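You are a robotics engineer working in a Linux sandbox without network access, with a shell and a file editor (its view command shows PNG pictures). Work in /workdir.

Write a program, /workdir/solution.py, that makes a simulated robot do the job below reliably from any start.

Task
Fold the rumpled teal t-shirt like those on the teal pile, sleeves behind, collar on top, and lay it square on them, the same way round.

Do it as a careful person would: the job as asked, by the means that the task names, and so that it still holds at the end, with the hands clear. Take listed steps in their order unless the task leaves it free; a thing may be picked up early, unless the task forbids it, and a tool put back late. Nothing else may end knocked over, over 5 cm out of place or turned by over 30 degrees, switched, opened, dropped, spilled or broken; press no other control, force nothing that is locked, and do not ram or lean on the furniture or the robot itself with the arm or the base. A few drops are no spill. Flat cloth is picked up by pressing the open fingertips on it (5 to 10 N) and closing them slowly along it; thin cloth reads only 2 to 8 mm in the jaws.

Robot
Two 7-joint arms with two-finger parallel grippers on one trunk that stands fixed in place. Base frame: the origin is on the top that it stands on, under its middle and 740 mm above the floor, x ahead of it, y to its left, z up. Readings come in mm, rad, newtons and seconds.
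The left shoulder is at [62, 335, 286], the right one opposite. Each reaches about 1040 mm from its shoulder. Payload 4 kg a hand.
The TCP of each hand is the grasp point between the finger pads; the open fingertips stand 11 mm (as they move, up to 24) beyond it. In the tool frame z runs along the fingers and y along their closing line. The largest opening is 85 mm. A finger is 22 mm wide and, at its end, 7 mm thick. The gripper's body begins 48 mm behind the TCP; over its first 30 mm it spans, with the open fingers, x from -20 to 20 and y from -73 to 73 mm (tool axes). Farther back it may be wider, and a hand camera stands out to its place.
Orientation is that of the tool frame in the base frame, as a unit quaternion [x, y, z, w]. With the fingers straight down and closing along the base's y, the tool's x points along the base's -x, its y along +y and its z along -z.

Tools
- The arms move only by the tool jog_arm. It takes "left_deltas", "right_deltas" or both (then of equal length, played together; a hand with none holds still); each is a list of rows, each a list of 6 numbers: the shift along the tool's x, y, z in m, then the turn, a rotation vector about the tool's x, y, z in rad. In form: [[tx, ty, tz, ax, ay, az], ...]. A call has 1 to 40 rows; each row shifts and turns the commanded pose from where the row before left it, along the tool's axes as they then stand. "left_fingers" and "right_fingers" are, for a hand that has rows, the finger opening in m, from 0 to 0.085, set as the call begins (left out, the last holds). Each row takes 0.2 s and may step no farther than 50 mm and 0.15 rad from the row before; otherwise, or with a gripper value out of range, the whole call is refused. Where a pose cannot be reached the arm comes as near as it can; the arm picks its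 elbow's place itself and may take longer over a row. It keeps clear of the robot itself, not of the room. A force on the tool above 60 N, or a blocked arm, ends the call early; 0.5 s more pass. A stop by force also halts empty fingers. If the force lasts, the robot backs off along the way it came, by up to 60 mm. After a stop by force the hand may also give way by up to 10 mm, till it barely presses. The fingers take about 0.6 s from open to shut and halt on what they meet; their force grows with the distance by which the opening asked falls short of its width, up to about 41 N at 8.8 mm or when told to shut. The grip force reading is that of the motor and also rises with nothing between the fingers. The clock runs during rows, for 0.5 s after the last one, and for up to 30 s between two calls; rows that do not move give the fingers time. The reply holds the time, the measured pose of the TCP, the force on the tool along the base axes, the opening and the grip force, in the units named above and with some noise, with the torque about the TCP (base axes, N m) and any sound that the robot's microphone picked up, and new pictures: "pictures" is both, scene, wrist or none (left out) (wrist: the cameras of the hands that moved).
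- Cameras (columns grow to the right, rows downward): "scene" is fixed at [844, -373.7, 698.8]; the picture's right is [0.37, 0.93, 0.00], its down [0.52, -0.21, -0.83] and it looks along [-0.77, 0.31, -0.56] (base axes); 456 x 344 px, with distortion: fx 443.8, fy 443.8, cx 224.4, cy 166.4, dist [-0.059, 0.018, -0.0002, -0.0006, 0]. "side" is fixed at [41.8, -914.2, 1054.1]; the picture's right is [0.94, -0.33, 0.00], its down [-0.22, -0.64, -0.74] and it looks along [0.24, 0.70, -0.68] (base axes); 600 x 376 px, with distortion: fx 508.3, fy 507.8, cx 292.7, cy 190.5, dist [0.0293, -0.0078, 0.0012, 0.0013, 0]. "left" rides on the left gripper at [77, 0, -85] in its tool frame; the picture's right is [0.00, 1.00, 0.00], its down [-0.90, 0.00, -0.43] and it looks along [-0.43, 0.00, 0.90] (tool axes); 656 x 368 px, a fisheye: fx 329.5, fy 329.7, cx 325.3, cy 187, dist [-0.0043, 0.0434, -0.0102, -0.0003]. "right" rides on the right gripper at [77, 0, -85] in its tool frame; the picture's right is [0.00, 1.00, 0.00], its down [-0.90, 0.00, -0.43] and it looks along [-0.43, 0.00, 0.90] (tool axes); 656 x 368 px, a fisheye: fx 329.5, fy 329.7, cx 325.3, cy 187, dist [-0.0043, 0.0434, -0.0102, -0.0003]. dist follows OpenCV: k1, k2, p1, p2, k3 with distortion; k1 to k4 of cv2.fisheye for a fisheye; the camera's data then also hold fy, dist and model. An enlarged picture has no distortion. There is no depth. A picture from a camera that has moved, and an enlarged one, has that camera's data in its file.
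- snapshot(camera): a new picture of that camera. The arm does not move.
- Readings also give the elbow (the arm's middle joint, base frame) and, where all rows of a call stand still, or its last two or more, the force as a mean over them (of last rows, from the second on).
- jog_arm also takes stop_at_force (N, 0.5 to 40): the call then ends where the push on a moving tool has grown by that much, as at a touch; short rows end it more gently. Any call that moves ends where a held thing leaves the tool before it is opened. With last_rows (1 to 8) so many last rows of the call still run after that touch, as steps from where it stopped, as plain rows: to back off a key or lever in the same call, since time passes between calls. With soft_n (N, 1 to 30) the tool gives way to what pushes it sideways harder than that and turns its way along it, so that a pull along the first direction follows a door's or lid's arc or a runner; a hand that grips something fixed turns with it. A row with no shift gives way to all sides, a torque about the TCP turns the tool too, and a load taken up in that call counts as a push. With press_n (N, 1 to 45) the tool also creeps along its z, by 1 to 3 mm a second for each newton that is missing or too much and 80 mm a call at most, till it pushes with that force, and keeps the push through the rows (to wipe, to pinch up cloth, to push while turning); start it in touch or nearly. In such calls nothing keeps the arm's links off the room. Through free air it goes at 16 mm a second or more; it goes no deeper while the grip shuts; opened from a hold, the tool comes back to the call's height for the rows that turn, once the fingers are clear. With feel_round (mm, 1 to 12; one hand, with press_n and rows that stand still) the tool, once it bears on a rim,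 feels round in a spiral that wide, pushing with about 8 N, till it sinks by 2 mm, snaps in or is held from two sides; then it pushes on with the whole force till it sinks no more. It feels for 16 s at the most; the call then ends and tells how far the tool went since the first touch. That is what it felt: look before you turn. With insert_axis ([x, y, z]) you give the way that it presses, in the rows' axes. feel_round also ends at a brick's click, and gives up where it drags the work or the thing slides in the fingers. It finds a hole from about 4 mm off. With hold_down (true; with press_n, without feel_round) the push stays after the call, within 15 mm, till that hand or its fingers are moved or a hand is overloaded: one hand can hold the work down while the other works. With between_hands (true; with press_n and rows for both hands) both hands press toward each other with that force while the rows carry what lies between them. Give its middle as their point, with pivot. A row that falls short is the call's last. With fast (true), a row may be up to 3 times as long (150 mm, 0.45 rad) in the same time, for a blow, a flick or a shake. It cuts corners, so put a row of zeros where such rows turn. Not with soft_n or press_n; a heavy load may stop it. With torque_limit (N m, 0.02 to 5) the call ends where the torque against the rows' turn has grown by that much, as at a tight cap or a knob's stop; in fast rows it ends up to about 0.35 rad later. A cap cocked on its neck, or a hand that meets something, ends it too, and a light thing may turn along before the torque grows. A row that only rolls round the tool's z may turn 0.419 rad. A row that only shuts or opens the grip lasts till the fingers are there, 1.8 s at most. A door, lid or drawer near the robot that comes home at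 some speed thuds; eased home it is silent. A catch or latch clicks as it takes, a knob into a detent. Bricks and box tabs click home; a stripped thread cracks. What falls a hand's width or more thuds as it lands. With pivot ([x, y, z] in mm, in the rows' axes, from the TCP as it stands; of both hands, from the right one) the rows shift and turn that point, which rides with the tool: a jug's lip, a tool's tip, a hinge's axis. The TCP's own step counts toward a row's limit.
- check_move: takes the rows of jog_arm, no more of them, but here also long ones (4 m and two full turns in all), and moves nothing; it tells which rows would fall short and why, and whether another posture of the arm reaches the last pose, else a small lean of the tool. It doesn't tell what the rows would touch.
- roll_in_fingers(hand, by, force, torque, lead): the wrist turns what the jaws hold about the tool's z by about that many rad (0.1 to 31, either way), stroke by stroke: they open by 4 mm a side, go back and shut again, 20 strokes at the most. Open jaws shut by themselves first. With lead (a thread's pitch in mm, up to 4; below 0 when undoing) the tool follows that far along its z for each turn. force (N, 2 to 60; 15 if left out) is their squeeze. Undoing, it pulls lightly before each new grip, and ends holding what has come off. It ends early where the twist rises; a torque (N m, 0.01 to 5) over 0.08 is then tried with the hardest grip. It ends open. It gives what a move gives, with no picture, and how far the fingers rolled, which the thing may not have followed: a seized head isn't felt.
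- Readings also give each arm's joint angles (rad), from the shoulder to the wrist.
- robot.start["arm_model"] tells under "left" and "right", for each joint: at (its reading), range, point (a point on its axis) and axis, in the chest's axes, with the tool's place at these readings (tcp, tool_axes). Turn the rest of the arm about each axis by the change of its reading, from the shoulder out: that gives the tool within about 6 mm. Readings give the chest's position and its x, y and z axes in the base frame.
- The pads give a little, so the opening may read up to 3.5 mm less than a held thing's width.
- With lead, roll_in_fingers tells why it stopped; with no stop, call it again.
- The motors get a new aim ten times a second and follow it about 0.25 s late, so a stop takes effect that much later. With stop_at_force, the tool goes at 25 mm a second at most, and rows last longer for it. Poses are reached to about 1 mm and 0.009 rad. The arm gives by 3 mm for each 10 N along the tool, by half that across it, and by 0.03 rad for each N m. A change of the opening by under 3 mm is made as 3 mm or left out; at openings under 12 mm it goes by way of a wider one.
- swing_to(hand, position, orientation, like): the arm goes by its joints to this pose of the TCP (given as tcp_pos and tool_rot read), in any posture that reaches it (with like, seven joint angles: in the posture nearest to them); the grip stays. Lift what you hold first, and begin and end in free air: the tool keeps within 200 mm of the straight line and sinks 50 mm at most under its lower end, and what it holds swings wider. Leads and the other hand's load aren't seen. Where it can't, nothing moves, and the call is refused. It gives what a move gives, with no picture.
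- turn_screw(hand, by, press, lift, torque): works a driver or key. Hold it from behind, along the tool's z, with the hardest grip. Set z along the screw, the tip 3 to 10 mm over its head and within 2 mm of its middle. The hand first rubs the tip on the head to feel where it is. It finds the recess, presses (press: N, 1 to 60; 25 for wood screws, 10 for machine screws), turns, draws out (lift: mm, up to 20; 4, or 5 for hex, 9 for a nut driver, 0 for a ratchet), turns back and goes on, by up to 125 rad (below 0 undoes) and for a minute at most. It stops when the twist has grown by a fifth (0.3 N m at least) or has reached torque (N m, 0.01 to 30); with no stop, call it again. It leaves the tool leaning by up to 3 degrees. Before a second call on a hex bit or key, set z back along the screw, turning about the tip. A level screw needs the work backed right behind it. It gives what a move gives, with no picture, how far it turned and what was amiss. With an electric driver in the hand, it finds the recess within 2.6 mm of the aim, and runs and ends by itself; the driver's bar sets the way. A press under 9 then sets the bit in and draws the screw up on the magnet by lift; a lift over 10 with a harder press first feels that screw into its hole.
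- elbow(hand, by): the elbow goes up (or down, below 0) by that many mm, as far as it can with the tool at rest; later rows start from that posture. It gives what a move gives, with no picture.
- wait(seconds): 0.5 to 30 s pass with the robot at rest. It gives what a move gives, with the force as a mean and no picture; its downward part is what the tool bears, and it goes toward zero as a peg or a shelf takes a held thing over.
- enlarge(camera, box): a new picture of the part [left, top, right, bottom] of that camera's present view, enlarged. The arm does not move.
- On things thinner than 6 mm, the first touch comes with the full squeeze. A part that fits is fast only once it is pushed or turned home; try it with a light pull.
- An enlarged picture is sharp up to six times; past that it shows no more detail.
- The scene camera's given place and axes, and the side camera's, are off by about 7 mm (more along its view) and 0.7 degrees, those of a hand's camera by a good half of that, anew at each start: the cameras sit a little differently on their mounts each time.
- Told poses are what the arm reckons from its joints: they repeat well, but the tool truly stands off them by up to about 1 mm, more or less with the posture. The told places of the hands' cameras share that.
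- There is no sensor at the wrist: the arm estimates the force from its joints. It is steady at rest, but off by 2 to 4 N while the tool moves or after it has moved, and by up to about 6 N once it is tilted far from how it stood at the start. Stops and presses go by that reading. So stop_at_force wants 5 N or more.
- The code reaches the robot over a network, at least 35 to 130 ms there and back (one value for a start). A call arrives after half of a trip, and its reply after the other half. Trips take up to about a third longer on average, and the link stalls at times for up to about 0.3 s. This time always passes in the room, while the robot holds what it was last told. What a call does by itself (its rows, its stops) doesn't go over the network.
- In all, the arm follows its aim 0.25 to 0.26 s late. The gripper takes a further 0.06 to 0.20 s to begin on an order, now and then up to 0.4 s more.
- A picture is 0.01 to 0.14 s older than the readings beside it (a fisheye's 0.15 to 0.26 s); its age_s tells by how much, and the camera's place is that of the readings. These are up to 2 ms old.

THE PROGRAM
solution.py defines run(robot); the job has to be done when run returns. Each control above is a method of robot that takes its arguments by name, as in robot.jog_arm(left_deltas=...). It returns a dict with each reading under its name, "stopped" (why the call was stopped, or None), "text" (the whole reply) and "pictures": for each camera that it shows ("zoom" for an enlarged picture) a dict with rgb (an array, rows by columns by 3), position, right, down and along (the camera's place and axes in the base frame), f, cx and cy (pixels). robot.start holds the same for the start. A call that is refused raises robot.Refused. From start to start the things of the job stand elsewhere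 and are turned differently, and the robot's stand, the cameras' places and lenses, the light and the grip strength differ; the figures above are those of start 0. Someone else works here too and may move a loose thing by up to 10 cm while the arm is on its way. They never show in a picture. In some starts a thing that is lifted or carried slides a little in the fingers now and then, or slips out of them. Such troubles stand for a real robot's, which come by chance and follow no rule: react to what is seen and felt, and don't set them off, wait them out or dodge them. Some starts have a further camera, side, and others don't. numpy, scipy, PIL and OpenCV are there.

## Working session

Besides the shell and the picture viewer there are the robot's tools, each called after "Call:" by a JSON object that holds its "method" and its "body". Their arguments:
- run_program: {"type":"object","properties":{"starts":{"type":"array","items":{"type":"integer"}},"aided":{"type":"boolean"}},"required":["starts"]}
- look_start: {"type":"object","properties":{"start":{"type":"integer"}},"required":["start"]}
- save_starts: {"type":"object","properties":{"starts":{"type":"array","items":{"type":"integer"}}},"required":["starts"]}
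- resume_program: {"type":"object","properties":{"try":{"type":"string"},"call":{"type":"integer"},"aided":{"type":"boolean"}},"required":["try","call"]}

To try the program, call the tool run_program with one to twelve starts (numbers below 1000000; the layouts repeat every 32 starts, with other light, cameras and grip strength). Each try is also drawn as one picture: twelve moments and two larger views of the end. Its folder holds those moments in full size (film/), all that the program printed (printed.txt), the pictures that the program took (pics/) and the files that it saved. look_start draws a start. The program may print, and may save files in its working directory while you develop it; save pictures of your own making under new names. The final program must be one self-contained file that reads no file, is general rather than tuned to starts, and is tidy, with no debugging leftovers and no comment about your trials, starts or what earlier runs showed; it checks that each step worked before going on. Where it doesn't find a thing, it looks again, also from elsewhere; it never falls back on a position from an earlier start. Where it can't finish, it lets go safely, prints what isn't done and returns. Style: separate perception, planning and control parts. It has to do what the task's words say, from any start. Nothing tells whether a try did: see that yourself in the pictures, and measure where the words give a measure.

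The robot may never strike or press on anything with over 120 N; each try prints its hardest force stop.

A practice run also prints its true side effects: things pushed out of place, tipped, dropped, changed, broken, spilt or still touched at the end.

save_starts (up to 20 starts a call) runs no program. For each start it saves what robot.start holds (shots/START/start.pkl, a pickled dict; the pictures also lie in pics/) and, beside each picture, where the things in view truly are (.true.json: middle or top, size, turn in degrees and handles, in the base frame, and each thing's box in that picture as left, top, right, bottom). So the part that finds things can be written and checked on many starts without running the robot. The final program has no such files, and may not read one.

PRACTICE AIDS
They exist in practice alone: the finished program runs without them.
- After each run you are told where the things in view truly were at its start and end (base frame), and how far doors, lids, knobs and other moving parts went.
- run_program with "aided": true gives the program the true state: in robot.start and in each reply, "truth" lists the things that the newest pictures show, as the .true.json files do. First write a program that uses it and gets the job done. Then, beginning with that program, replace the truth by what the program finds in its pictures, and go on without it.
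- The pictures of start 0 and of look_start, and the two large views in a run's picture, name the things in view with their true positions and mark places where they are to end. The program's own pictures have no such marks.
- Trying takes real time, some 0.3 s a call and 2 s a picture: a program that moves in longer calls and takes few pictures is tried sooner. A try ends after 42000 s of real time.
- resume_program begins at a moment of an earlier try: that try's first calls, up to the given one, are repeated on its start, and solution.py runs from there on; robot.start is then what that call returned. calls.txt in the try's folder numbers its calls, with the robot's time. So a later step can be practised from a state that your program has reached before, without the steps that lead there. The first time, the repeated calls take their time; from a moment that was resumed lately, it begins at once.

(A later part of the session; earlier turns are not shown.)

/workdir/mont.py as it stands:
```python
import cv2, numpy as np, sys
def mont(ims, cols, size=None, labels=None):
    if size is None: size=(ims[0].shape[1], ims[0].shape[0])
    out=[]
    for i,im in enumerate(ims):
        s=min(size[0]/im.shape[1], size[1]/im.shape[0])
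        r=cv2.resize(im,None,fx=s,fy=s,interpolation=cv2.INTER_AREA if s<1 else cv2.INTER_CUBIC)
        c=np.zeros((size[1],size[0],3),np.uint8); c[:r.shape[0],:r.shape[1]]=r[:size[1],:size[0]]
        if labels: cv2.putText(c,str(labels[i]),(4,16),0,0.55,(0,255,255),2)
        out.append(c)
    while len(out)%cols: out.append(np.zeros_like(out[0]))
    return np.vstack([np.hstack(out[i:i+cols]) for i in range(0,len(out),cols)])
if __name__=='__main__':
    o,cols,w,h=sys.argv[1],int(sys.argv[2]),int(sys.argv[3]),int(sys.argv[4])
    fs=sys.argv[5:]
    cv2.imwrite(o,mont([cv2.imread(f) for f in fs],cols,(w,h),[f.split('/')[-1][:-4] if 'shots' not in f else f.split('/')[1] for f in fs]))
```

View /workdir/v/a.jpg

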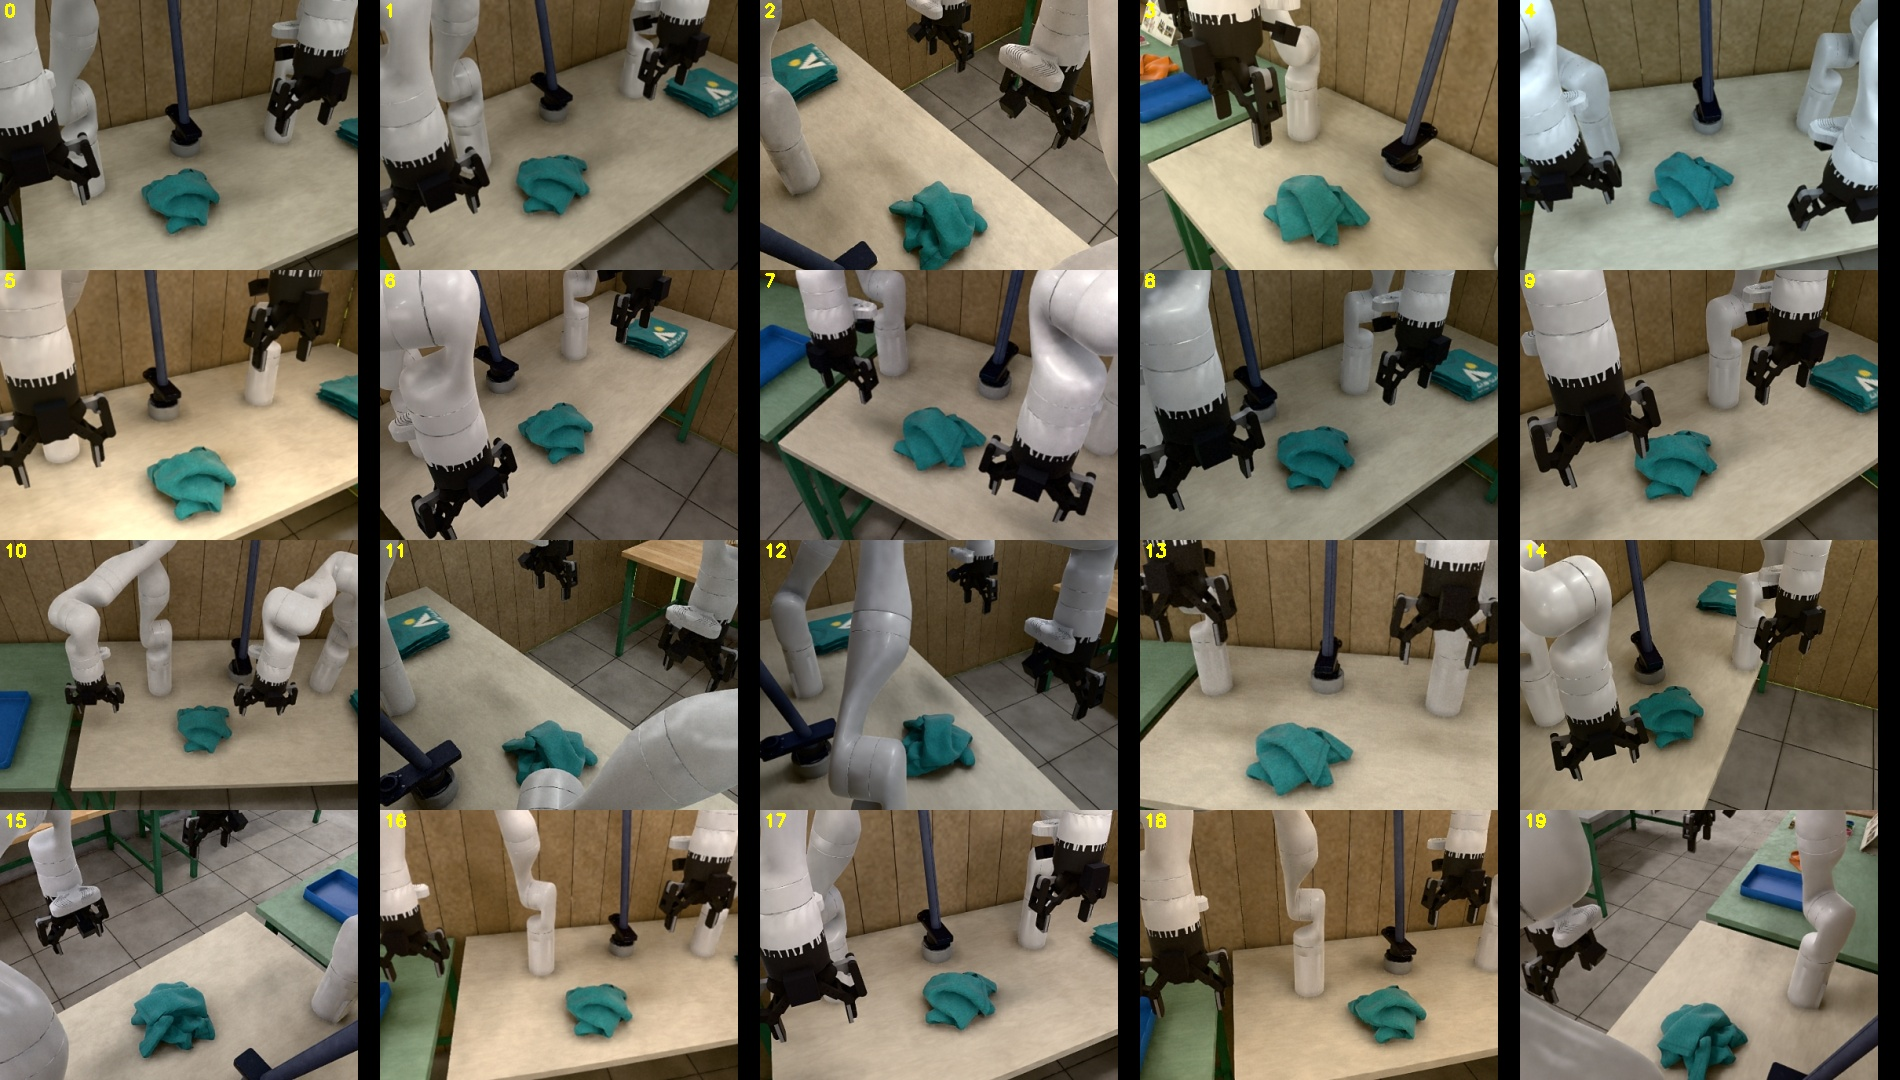

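View /workdir/v/b.jpg

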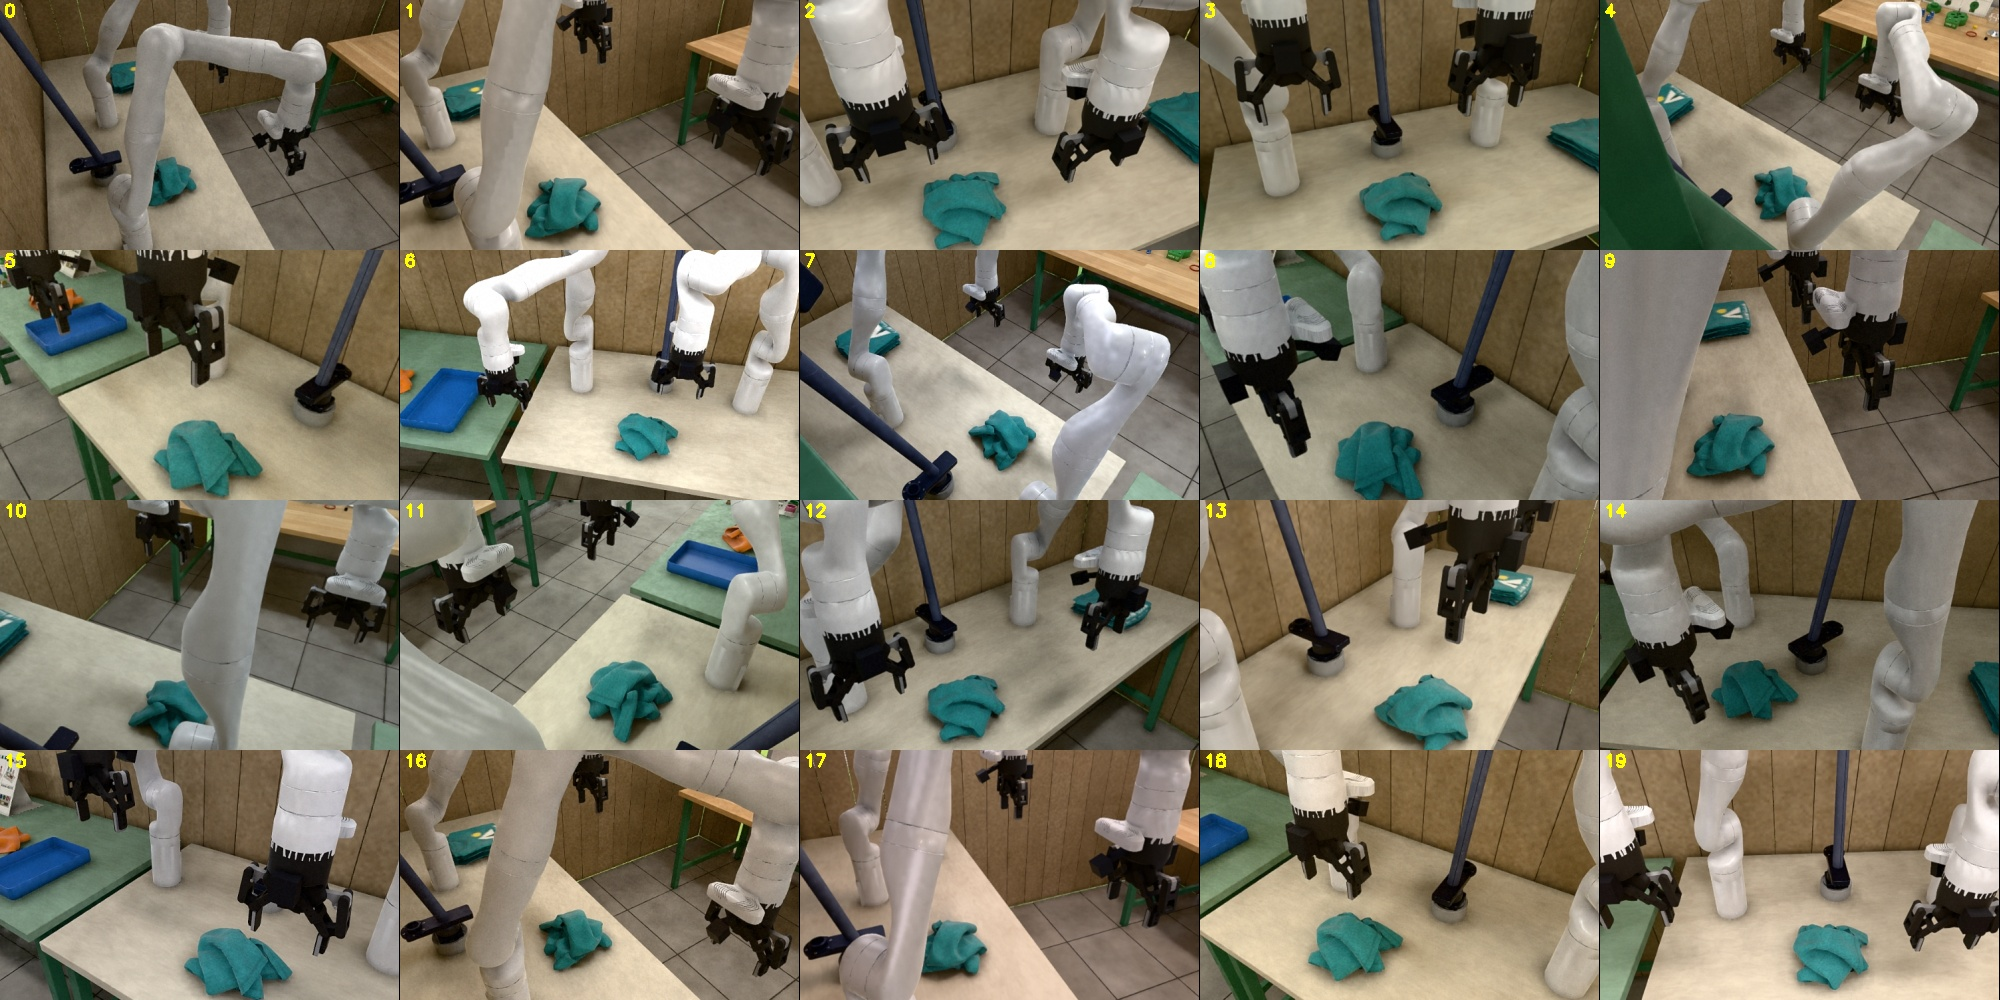

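```bash
mkdir -p /workdir/src; cd /workdir; cat > src/lib0.py <<'E'
import time, pickle
import numpy as np, cv2
from scipy.spatial.transform import Rotation as Rot, Slerp

DOWN = Rot.from_quat([0, 1, 0, 0])
def ori(yaw=0.0, pitch=0.0, roll=0.0):
    """yaw about base z, then pitch about the tool's y, roll about the tool's x (degrees)"""
    return Rot.from_euler('z', yaw, degrees=True) * DOWN * Rot.from_euler('YX', [pitch, roll], degrees=True)

class Arms:
    def __init__(s, robot):
        s.r = robot; s.last = dict(robot.start); s.cmd = {}; s.n = 0
        s.sync()
    def sync(s, hands=('left', 'right')):
        for h in hands:
            s.cmd[h] = (np.array(s.last[h + '_tcp_pos'], float), Rot.from_quat(s.last[h + '_tool_rot']))
    def pos(s, h): return np.array(s.last[h + '_tcp_pos'], float)
    def take(s, rep):
        s.last.update(rep); return rep
    def play(s, paths, fingers=None, **kw):
        n = len(next(iter(paths.values())))
        for a in range(0, n, 40):
            args = dict(kw)
            if a + 40 < n: args.pop('pictures', None)
            for h, path in paths.items():
                p, R = s.cmd[h]; rows = []
                for q, Q in path[a:a + 40]:
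                    rows.append([*(R.inv().apply(q - p) / 1000), *(R.inv() * Q).as_rotvec()])
                    p, R = q, Q
                s.cmd[h] = (p, R)
                args[h + '_deltas'] = [[float(x) for x in r] for r in rows]
                if fingers and h in fingers: args[h + '_fingers'] = fingers[h] / 1000
            rep = s.take(s.r.jog_arm(**args))
            if rep['stopped']:
                print('STOP', rep['stopped']); s.sync(paths.keys()); break
        return rep
    def line(s, a, b, n):
        sl = Slerp([0, 1], Rot.concatenate([a[1], b[1]]))
        return [(a[0] + (b[0] - a[0]) * t, sl(t)) for t in np.arange(1, n + 1) / n]
    def go(s, *ways, step=45, turn=0.14, fingers=None, **kw):
        hands = sorted({h for w in ways for h in w})
        cur = {h: s.cmd[h] for h in hands}; paths = {h: [] for h in hands}
        for w in ways:
            tg = {h: (np.array(w[h][0], float), w[h][1] if w[h][1] is not None else cur[h][1]) if h in w else cur[h] for h in hands}
            n = max(1, *(int(np.ceil(max(np.linalg.norm(tg[h][0] - cur[h][0]) / step, (cur[h][1].inv() * tg[h][1]).magnitude() / turn))) for h in hands))
            for h in hands: paths[h] += s.line(cur[h], tg[h], n)
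            cur = tg
        return s.play(paths, fingers, **kw)
    def still(s, hands, n=1, **kw):
        return s.play({h: [s.cmd[h]] * n for h in hands}, **kw)
    def snap(s, cam, name=None):
        rep = s.r.snapshot(camera=cam)
        return s.keep(rep, cam, name)
    def keep(s, rep, cam, name=None):
        p = rep['pictures'][cam]; s.n += 1
        pickle.dump(dict(pic=p, truth=rep.get('truth'), state={k: v for k, v in s.last.items() if k not in ('pictures',)}), open(f'{name or "p%02d" % s.n}.pkl', 'wb'))
        s.truth = rep.get('truth')
        return p
    def show(s, tag=''):
        L = s.last
        print(tag, 't=%.1f' % L['time_s'], *[f"| {h[0]} {L[h+'_tcp_pos']} F{L[h+'_ft_force']} w{L[h+'_grip_width']} g{L[h+'_grip_force']}" for h in ('left', 'right')])
E
cat > src/e1.py <<'E'
def run(robot):
    A = Arms(robot); t0=time.time()
    r = A.go(dict(left=([250, 600, 450], ori(0, 25.5)), right=([220, -110, 450], ori(0, 25.5))))
    print(r['text'], time.time()-t0)
    A.snap('left', 'pile'); A.snap('right', 'heap'); print(time.time()-t0, A.truth)
    r = A.go(dict(left=([200, 680, 250], ori(0, 25.5)), right=([200, -110, 250], ori(0, 25.5))))
    print(r['text'], time.time()-t0)
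    A.snap('left', 'pile2'); A.snap('right', 'heap2')
    r=robot.enlarge(camera='left', box=[150,30,500,340]); print(r['text'], {k:(v if k!='rgb' else v.shape) for k,v in r['pictures']['zoom'].items()}); A.keep(r,'zoom','zpile')
    r=robot.enlarge(camera='right', box=[150,30,500,340]); A.keep(r,'zoom','zheap')
    r=robot.enlarge(camera='right', box=[0,0,656,368]); A.keep(r,'zoom','zheapall'); print(r['text'], {k:(v if k!='rgb' else v.shape) for k,v in r['pictures']['zoom'].items()})
    print(time.time()-t0)
E
cat src/lib0.py src/e1.py > solution.py; python3 -c "
import solution as s
print(s.ori(0,25.5).apply([-0.43,0,0.9]))"
```

```text
[ 6.51685143e-04  0.00000000e+00 -9.97446528e-01]
```

Call:
{"method": "run_program", "body": {"starts": [0], "aided": true}}

```text
start 0: the program ran to its end; ended at 6 s after 9 calls; force stops 0; side effects: none; picture: runs/003_start0/film.png
truly, at the start (base frame, mm): teal t-shirt middle [222.0, -108.0, 33.0], its own corners (two of the hem, then the upper outer ends) [[233.0, -58.0, 35.0], [249.0, -77.0, 1.0], [227.0, -148.0, 1.0], [163.0, -3.0, 11.0]], the middle of its top edge [160.0, -121.0, 2.0], 17% lying open
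truly, at the end (base frame, mm): teal t-shirt middle [222.0, -108.0, 33.0], its own corners (two of the hem, then the upper outer ends) [[233.0, -58.0, 35.0], [249.0, -77.0, 1.0], [227.0, -148.0, 1.0], [163.0, -3.0, 11.0]], the middle of its top edge [160.0, -121.0, 2.0], 17% lying open; folded teal t-shirt middle [244.0, 617.0, 52.0], turned 90.0 degrees; folded teal t-shirt middle [240.0, 622.0, 31.0], turned 91.0 degrees; folded teal t-shirt middle [237.0, 618.0, 10.0], turned 89.0 degrees
 approached as far as the arm can: row 11 (row 11: joint 6, 7 at its end (1 is at the shoulder); short by 15.0 mm and 0.017 rad)
left joints allow a turn about the tool's z of: [0.0, -6.283]
right joints allow a turn about the tool's z of: [0.0, -6.283]
chest position: [-0.1, -0.1, 285.7]
chest axes: [[1.0, 0.0001, 0.0], [-0.0001, 1.0, 0.0], [0.0, 0.0, 1.0]] 2.5498430728912354
3.999314308166504 [{'name': 'teal t-shirt', 'centre': [222.0, -108.0, 33.0], 'corners': [[280.0, -24.0, 37.0], [139.0, -6.0, 12.0], [128.0, -189.0, 2.0], [314.0, -178.0, 9.0]], 'top_z': 92.0, 'own_corners': [[233.0, -58.0, 35.0], [249.0, -77.0, 1.0], [227.0, -148.0, 1.0], [163.0, -3.0, 11.0]], 'lies_open': 0.17, 'neck': [160.0, -121.0, 2.0]}, {'name': 'folded teal t-shirt', 'centre': [244.0, 617.0, 52.0], 'size': [215.0, 244.0, 21.0], 'yaw': 90.0, 'tilt': 0, 'foot_top_z': [41.0, 62.0]}, {'name': 'folded teal t-shirt', 'centre': [240.0, 622.0, 31.0], 'size': [215.0, 244.0, 21.0], 'yaw': 91.0, 'tilt': 0, 'foot_top_z': [19.0, 43.0]}]
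time_s: 5.4
left_tcp_pos: [272.8, 539.9, 225.8]
left_tool_rot: [0.001, 0.986, -0.001, -0.168]
left_ft_force: [-0.4, 0.0, 1.0]
left_moment: [0.17, -0.11, 0.06]
left_grip_width: 85.2
left_grip_force: 0.0
left_joint angles: [-1.463, 0.757, -1.47, 1.843, 0.71, 1.634, 2.925]
left_elbow: [79.9, 613.9, 596.1]
right_tcp_pos: [286.5, -186.1, 225.8]
right_tool_rot: [0.001, 0.986, 0.001, -0.166]
right_ft_force: [0.2, -1.4, 2.6]
right_moment: [0.28, -0.17, 0.11]
right_grip_width: 85.2
right_grip_force: 0.1
right_joint angles: [1.419, 0.663, 1.59, 1.963, -0.569, 1.585, -2.747]
right_elbow: [112.1, -71.0, 613.0]
left joints allow a turn about the tool's z of: [0.524, -6.283]
right joints allow a turn about the tool's z of: [0.873, -6.283]
chest position: [-0.1, -0.1, 285.7]
chest axes: [[1.0, 0.0, 0.0], [0.0, 1.0, 0.0], [0.0, 0.0, 1.0]] 4.968783617019653
1.56 times; it has an f, cx and cy of its own {'position': array([228.8, 539.6, 332.3]), 'right': array([ 0.0017,  1.    , -0.0024]), 'down': array([ 0.9943, -0.0014,  0.1075]), 'along': array([ 0.1075, -0.0026, -0.9943]), 'f': 514.5, 'cx': 328.5, 'cy': 332.2, 'age_s': 0.209, 'rgb': (656, 656, 3)}
0.58 times; it has an f, cx and cy of its own {'position': array([ 241.8, -186. ,  330.5]), 'right': array([2.1e-03, 1.0e+00, 9.0e-04]), 'down': array([ 0.9937, -0.0022,  0.1122]), 'along': array([ 1.122e-01,  7.000e-04, -9.937e-01]), 'f': 191.3, 'cx': 322.2, 'cy': 331.9, 'age_s': 0.185, 'rgb': (656, 656, 3)}
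8.053753137588501
```

```bash
cd /workdir; ls -R runs/003_start0; cat runs/003_start0/calls.txt; head -30 runs/003_start0/printed.txt; python3 mont.py v/a.jpg 3 656 500 runs/003_start0/pics/*.png
```

```text
runs/003_start0:
calls.txt
film
film.png
heap.pkl
heap2.pkl
pics
pile.pkl
pile2.pkl
printed.txt
solution.py
zheap.pkl
zheapall.pkl
zpile.pkl

runs/003_start0/film:
00_0s.png
01_0s.png
02_0s.png
03_5s.png
04_5s.png
05_5s.png
06_5s.png
07_5s.png
08_5s.png
09_6s.png
10_6s.png
11_6s.png

runs/003_start0/pics:
000_left.json
000_left.png
000_right.json
000_right.png
000_scene.json
000_scene.png
000_side.json
000_side.png
002_left.json
002_left.png
003_right.json
003_right.png
006_left.json
006_left.png
007_right.json
007_right.png
008_zoom.json
008_zoom.png
009_zoom.json
009_zoom.png
010_zoom.json
010_zoom.png
1 3.6 s jog_arm
2 3.6 s snapshot
3 3.7 s snapshot
4 5.4 s jog_arm
5 5.5 s snapshot
6 5.5 s snapshot
7 5.6 s enlarge
8 5.7 s enlarge
9 5.8 s enlarge
time_s: 3.6
left_tcp_pos: [299.8, 460.4, 430.5]
left_tool_rot: [0.001, 0.986, -0.002, -0.167]
left_ft_force: [0.1, -0.9, -1.3]
left_moment: [0.33, -0.21, -0.01]
left_grip_width: 85.2
left_grip_force: 0.0
left_joint angles: [-1.302, 0.41, -1.447, 1.358, 0.382, 2.051, 3.063]
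left_elbow: [92.0, 489.1, 673.8]
left hand out of reach, approached as far as the arm can: row 11 (row 11: joint 6, 7 at its end (1 is at the shoulder); short by 17.0 mm and 0.017 rad)
right_tcp_pos: [283.5, -185.7, 426.8]
right_tool_rot: [0.001, 0.986, 0.0, -0.165]
right_ft_force: [0.6, -1.3, 1.4]
right_moment: [0.4, -0.01, 0.07]
right_grip_width: 85.2
right_grip_force: 0.0
right_joint angles: [1.566, 0.377, 1.689, 1.456, -0.353, 2.051, -3.061]
right_elbow: [73.0, -169.0, 675.2]
right hand out of reach, approached as far as the arm can: row 11 (row 11: joint 6, 7 at its end (1 is at the shoulder); short by 15.0 mm and 0.017 rad)
left joints allow a turn about the tool's z of: [0.0, -6.283]
right joints allow a turn about the tool's z of: [0.0, -6.283]
chest position: [-0.1, -0.1, 285.7]
chest axes: [[1.0, 0.0001, 0.0], [-0.0001, 1.0, 0.0], [0.0, 0.0, 1.0]] 2.5498430728912354
3.999314308166504 [{'name': 'teal t-shirt', 'centre': [222.0, -108.0, 33.0], 'corners': [[280.0, -24.0, 37.0], [139.0, -6.0, 12.0], [128.0, -189.0, 2.0], [314.0, -178.0, 9.0]], 'top_z': 92.0, 'own_corners': [[233.0, -58.0, 35.0], [249.0, -77.0, 1.0], [227.0, -148.0, 1.0], [163.0, -3.0, 11.0]], 'lies_open': 0.17, 'neck': [160.0, -121.0, 2.0]}, {'name': 'folded teal t-shirt', 'centre': [244.0, 617.0, 52.0], 'size': [215.0, 244.0, 21.0], 'yaw': 90.0, 'tilt': 0, 'foot_top_z': [41.0, 62.0]}, {'name': 'folded teal t-shirt', 'centre': [240.0, 622.0, 31.0], 'size': [215.0, 244.0, 21.0], 'yaw': 91.0, 'tilt': 0, 'foot_top_z': [19.0, 43.0]}]
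time_s: 5.4
left_tcp_pos: [272.8, 539.9, 225.8]
left_tool_rot: [0.001, 0.986, -0.001, -0.168]
left_ft_force: [-0.4, 0.0, 1.0]
left_moment: [0.17, -0.11, 0.06]
left_grip_width: 85.2
```

View /workdir/v/a.jpg

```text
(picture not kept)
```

View /workdir/runs/003_start0/film.png

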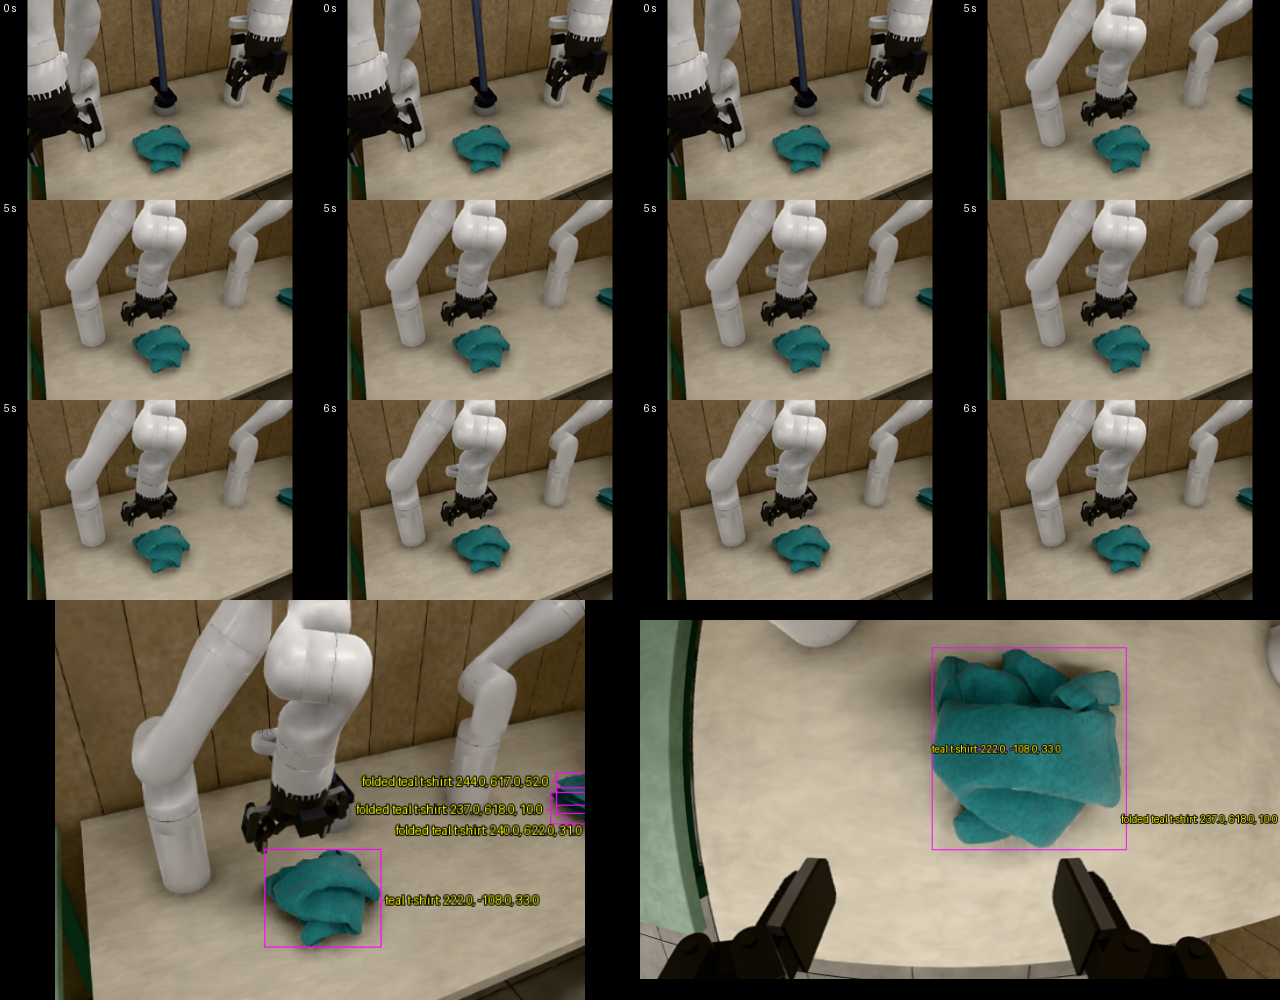

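```bash
cd /workdir; cat > kin.py <<'E'
import numpy as np, pickle
from scipy.spatial.transform import Rotation as Rot
from scipy.optimize import least_squares
import sys; sys.path.insert(0,'/workdir/src')
from lib0 import ori
d=pickle.load(open('/workdir/shots/0/start.pkl','rb'))
class Kin:
    def __init__(s,h):
        m=d['arm_model'][h]; c=np.array(d['chest position'])
        s.at=np.array(m['at']); s.rng=np.array(m['range']); s.pt=np.array(m['point'])+c; s.ax=np.array(m['axis']); s.ax/=np.linalg.norm(s.ax,axis=1)[:,None]
        s.tcp=np.array(m['tcp'])+c; s.R=np.array(m['tool_axes']).T
    def fk(s,q,full=False):
        R=np.eye(3); t=np.zeros(3); P=[];Ax=[]
        Rs=Rot.from_rotvec(s.ax*(np.array(q)-s.at)[:,None]).as_matrix()
        for i in range(7):
            P.append(R@s.pt[i]+t); Ax.append(R@s.ax[i])
            t=t+R@(s.pt[i]-Rs[i]@s.pt[i]); R=R@Rs[i]
        if full: return R@s.tcp+t,R@s.R,np.array(P),np.array(Ax)
        return R@s.tcp+t,R@s.R
    def ik(s,p,Rm,q0,it=60):
        q=np.array(q0,float)
        for _ in range(it):
            a,B,P,Ax=s.fk(q,True)
            e=np.r_[(p-a)/300,Rot.from_matrix(Rm@B.T).as_rotvec()]
            if np.linalg.norm(e)<1e-3: break
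            J=np.vstack([np.cross(Ax,a-P).T/300,Ax.T])
            for k in range(3):
                dq=J.T@np.linalg.solve(J@J.T+1e-3*np.eye(6),e)
                bad=((q+1e-6>=s.rng[:,1])&(dq>0))|((q-1e-6<=s.rng[:,0])&(dq<0))
                if not bad.any(): break
                J[:,bad]=0
            q=np.clip(q+dq*min(1,0.4/np.abs(dq).max()),s.rng[:,0],s.rng[:,1])
        return q,np.linalg.norm(e)
if __name__=='__main__':
    np.set_printoptions(precision=2,suppress=True)
    for h in('left','right'):
        K=Kin(h)
        p,R,P,Ax=K.fk(np.zeros(7),True); print(p,R,P,Ax,sep='\n')
        print(K.fk([0,0.5,0,1.3,0,1.34,0]))
E
python3 kin.py; python3 -c "
import pickle
for i in range(20):
    d=pickle.load(open(f'shots/{i}/start.pkl','rb'))
    print(i,d['left_joint angles'],d['right_joint angles'],d['left_tool_rot'],d['right_tool_rot'])
"
```

```text
[  59.95  328.4  1330.34]
[[-1. -0.  0.]
 [ 0. -1. -0.]
 [ 0. -0.  1.]]
[[  59.9   329.9   157.4 ]
 [  59.9   335.31  285.7 ]
 [  59.92  341.62  496.17]
 [  59.9   335.28  706.51]
 [  59.91  328.91  914.94]
 [  59.94  328.68 1020.84]
 [  59.92  328.46 1188.24]]
[[ 0.  0. -1.]
 [-0.  1.  0.]
 [ 0. -0.  1.]
 [ 0.  1.  0.]
 [ 0. -0.  1.]
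 [ 0.  1.  0.]
 [ 0. -0.  1.]]
(array([568.23, 328.42, 274.04]), array([[ 1.,  0.,  0.],
       [ 0., -1., -0.],
       [ 0.,  0., -1.]]))
[  59.77 -328.78 1330.37]
[[-1.  0.  0.]
 [-0. -1.  0.]
 [ 0.  0.  1.]]
[[  59.9  -330.1   157.4 ]
 [  59.9  -335.52  285.7 ]
 [  59.91 -341.83  496.1 ]
 [  59.88 -335.47  706.46]
 [  59.81 -329.1   914.92]
 [  59.8  -328.86 1020.87]
 [  59.78 -328.74 1188.37]]
[[ 0.  0.  1.]
 [-0.  1.  0.]
 [ 0. -0. -1.]
 [-0.  1. -0.]
 [ 0. -0. -1.]
 [ 0.  1. -0.]
 [-0. -0. -1.]]
(array([ 568.34, -328.84,  274.1 ]), array([[ 1.,  0.,  0.],
       [ 0., -1., -0.],
       [ 0.,  0., -1.]]))
0 [0.48, 0.496, -0.339, 1.023, 0.161, 1.646, 2.372] [0.522, 0.365, 1.073, 1.401, -0.318, 1.56, -2.616] [-0.001, 1.0, 0.0, 0.001] [0.0, 1.0, 0.0, 0.0]
1 [0.806, 0.632, 0.063, 0.759, -0.038, 1.752, 2.381] [0.014, 0.393, 0.726, 1.356, -0.258, 1.487, -2.445] [0.0, 1.0, 0.0, 0.0] [0.0, 1.0, 0.0, 0.0]
2 [-0.115, 0.297, -0.688, 1.592, 0.192, 1.323, 2.543] [0.272, 0.147, -0.407, 1.539, 0.056, 1.468, 2.464] [0.0, 1.0, 0.0, 0.0] [-0.002, 1.0, 0.001, -0.001]
3 [0.564, 0.487, -0.185, 1.016, 0.086, 1.644, 2.419] [2.009, -0.511, 1.216, 1.693, 0.48, 1.632, 2.335] [0.0, 1.0, 0.0, 0.0] [0.0, 1.0, -0.001, 0.001]
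4 [0.195, 0.611, -0.562, 1.056, 0.311, 1.55, 2.464] [-0.799, 0.586, -1.511, 1.477, 0.585, 1.614, 2.47] [0.0, 1.0, 0.0, 0.0] [0.001, 1.0, 0.001, 0.0]
5 [0.618, 0.494, -0.105, 0.997, 0.049, 1.649, 2.435] [0.74, 0.482, 1.26, 1.573, -0.463, 1.426, -2.588] [0.0, 1.0, -0.002, 0.001] [0.001, 1.0, 0.0, 0.001]
6 [0.621, 0.475, -0.066, 1.028, 0.03, 1.639, 2.464] [0.391, 0.476, 0.991, 1.517, -0.403, 1.367, -2.512] [0.0, 1.0, 0.0, 0.0] [0.0, 1.0, 0.0, 0.0]
7 [-0.318, 0.504, -0.874, 1.51, 0.394, 1.311, 2.546] [-0.079, 0.36, -0.695, 1.653, 0.243, 1.215, 2.473] [0.001, 1.0, 0.0, 0.001] [-0.001, 1.0, 0.001, 0.0]
8 [0.314, 0.394, -0.361, 1.377, 0.138, 1.393, 2.468] [-0.745, 0.607, -1.456, 1.531, 0.604, 1.538, 2.433] [0.0, 1.0, -0.001, 0.001] [0.0, 1.0, 0.0, 0.001]
9 [-0.113, 0.288, -0.686, 1.562, 0.185, 1.358, 2.552] [-0.035, 0.351, -0.717, 1.445, 0.23, 1.431, 2.459] [0.001, 1.0, 0.0, 0.001] [0.0, 1.0, 0.0, 0.0]
10 [0.824, 0.628, 0.112, 0.764, -0.066, 1.751, 2.398] [0.206, 0.19, 0.775, 1.639, -0.136, 1.367, -2.555] [0.001, 1.0, -0.001, 0.001] [0.0, 1.0, 0.0, 0.0]
11 [0.276, 0.4, -0.428, 1.349, 0.164, 1.428, 2.445] [-0.852, 0.693, -1.58, 1.651, 0.693, 1.513, 2.363] [0.0, 1.0, 0.0, 0.0] [0.0, 1.0, 0.001, 0.0]
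12 [0.229, 0.625, -0.506, 1.119, 0.29, 1.464, 2.459] [-2.238, -0.731, -1.311, 1.752, -0.703, 1.606, -2.161] [0.0, 1.0, 0.0, 0.0] [0.0, 1.0, 0.0, 0.001]
13 [-0.714, 0.436, -1.456, 1.644, 0.436, 1.454, 2.36] [0.059, 0.305, -0.56, 1.386, 0.161, 1.496, 2.532] [0.0, 1.0, 0.0, 0.0] [0.0, 1.0, 0.0, 0.0]
14 [-0.059, 0.258, -0.599, 1.515, 0.147, 1.414, 2.595] [-0.312, 0.522, -0.892, 1.504, 0.414, 1.312, 2.522] [0.0, 1.0, 0.0, 0.0] [-0.001, 1.0, 0.0, 0.0]
15 [-0.007, 0.286, -0.522, 1.676, 0.15, 1.218, 2.592] [-0.25, 0.288, -0.871, 1.431, 0.22, 1.522, 2.531] [0.0, 1.0, 0.0, 0.0] [0.0, 1.0, 0.0, 0.001]
16 [0.817, 0.646, 0.07, 0.731, -0.042, 1.765, 2.372] [-0.593, 0.386, 0.171, 1.436, -0.066, 1.326, -2.374] [0.0, 1.0, 0.0, 0.0] [0.0, 1.0, 0.0, 0.0]
17 [0.649, 0.396, 0.093, 1.178, -0.037, 1.567, 2.58] [0.679, 0.503, 1.281, 1.478, -0.48, 1.511, -2.548] [0.0, 1.0, -0.001, 0.0] [0.001, 1.0, -0.001, 0.002]
18 [0.878, 0.482, -0.066, 1.115, 0.031, 1.545, 2.204] [-0.283, 0.522, 0.52, 1.269, -0.253, 1.415, -2.358] [0.0, 1.0, 0.0, 0.0] [0.0, 1.0, 0.0, 0.0]
19 [0.227, 0.408, -0.457, 1.473, 0.183, 1.302, 2.442] [0.789, 0.347, 1.393, 1.562, -0.342, 1.518, -2.529] [0.0, 1.0, 0.0, 0.0] [0.0, 1.0, 0.0, 0.001]
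```

```bash
cd /workdir; python3 - <<'E'
s=open('src/lib0.py').read()
s=s.replace("DOWN = Rot.from_quat([0, 1, 0, 0])","DOWN = Rot.from_quat([1, 0, 0, 0])")
s=s.replace("""                print('STOP', rep['stopped']); s.sync(paths.keys()); break
""","""                print('STOP', rep['stopped']); s.sync(paths.keys()); break
            for l in rep['text'].split('\\n'):
                if not l.startswith(('time_s','left_','right_','chest','left joints','right joints')): print('NOTE', l)
            for h in paths:
                if np.linalg.norm(s.pos(h) - s.cmd[h][0]) > 6 or 'press_n' in kw: s.sync([h])
""")
s+='''
    def swing(s, h, p, R, like):
        rep = s.take(s.r.swing_to(hand=h, position=[float(x) for x in p], orientation=[float(x) for x in R.as_quat()], like=like)); s.sync([h]); return rep
    def home(s):
        s.swing('right', [400, -330, 450], ori(0, 25), [0, 0, 0, 1.5, 0, 1.2, 0])
        s.swing('left', [400, 330, 450], ori(0, 25), [0, 0, 0, 1.5, 0, 1.2, 0])
    def wide(s, cam, name=None, half=250):
        return s.keep(s.r.enlarge(camera=cam, box=[325-half, max(0,187-half), 325+half, min(368,187+half)]), 'zoom', name)
    def tr(s):
        for t in s.truth or []:
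            if t['name'] == 'teal t-shirt': print('   TRUE', {k: t[k] for k in ('centre', 'own_corners', 'neck', 'lies_open', 'top_z') if k in t}); return t
def lookat(cam, target, up=(0, 0, 1)):
    """tool pose for the camera at cam looking at target, picture's up along up"""
    cam = np.array(cam, float); a = np.array(target, float) - cam; a /= np.linalg.norm(a)
    r = np.cross(a, up); r /= np.linalg.norm(r); d = np.cross(a, r)
    T = np.array([[0, 1, 0], [-0.9026, 0, -0.4305], [-0.4305, 0, 0.9026]])
    R = Rot.from_matrix(np.array([r, d, a]).T @ T)
    return cam - R.apply([77, 0, -85]), R
'''
open('src/lib0.py','w').write(s)
E
cat > src/e1.py <<'E'
def run(robot):
    A = Arms(robot); t0=time.time()
    A.home(); print(A.last['text'])
    A.go(dict(left=([250, 600, 550], ori(0, 25.5)), right=([250, -110, 550], ori(0, 25.5))))
    print(A.last['text'])
    A.wide('left', 'pile',280); print(A.truth); A.wide('right', 'heap',280)
E
cat src/lib0.py src/e1.py > solution.py
```

```text
(no output)
```

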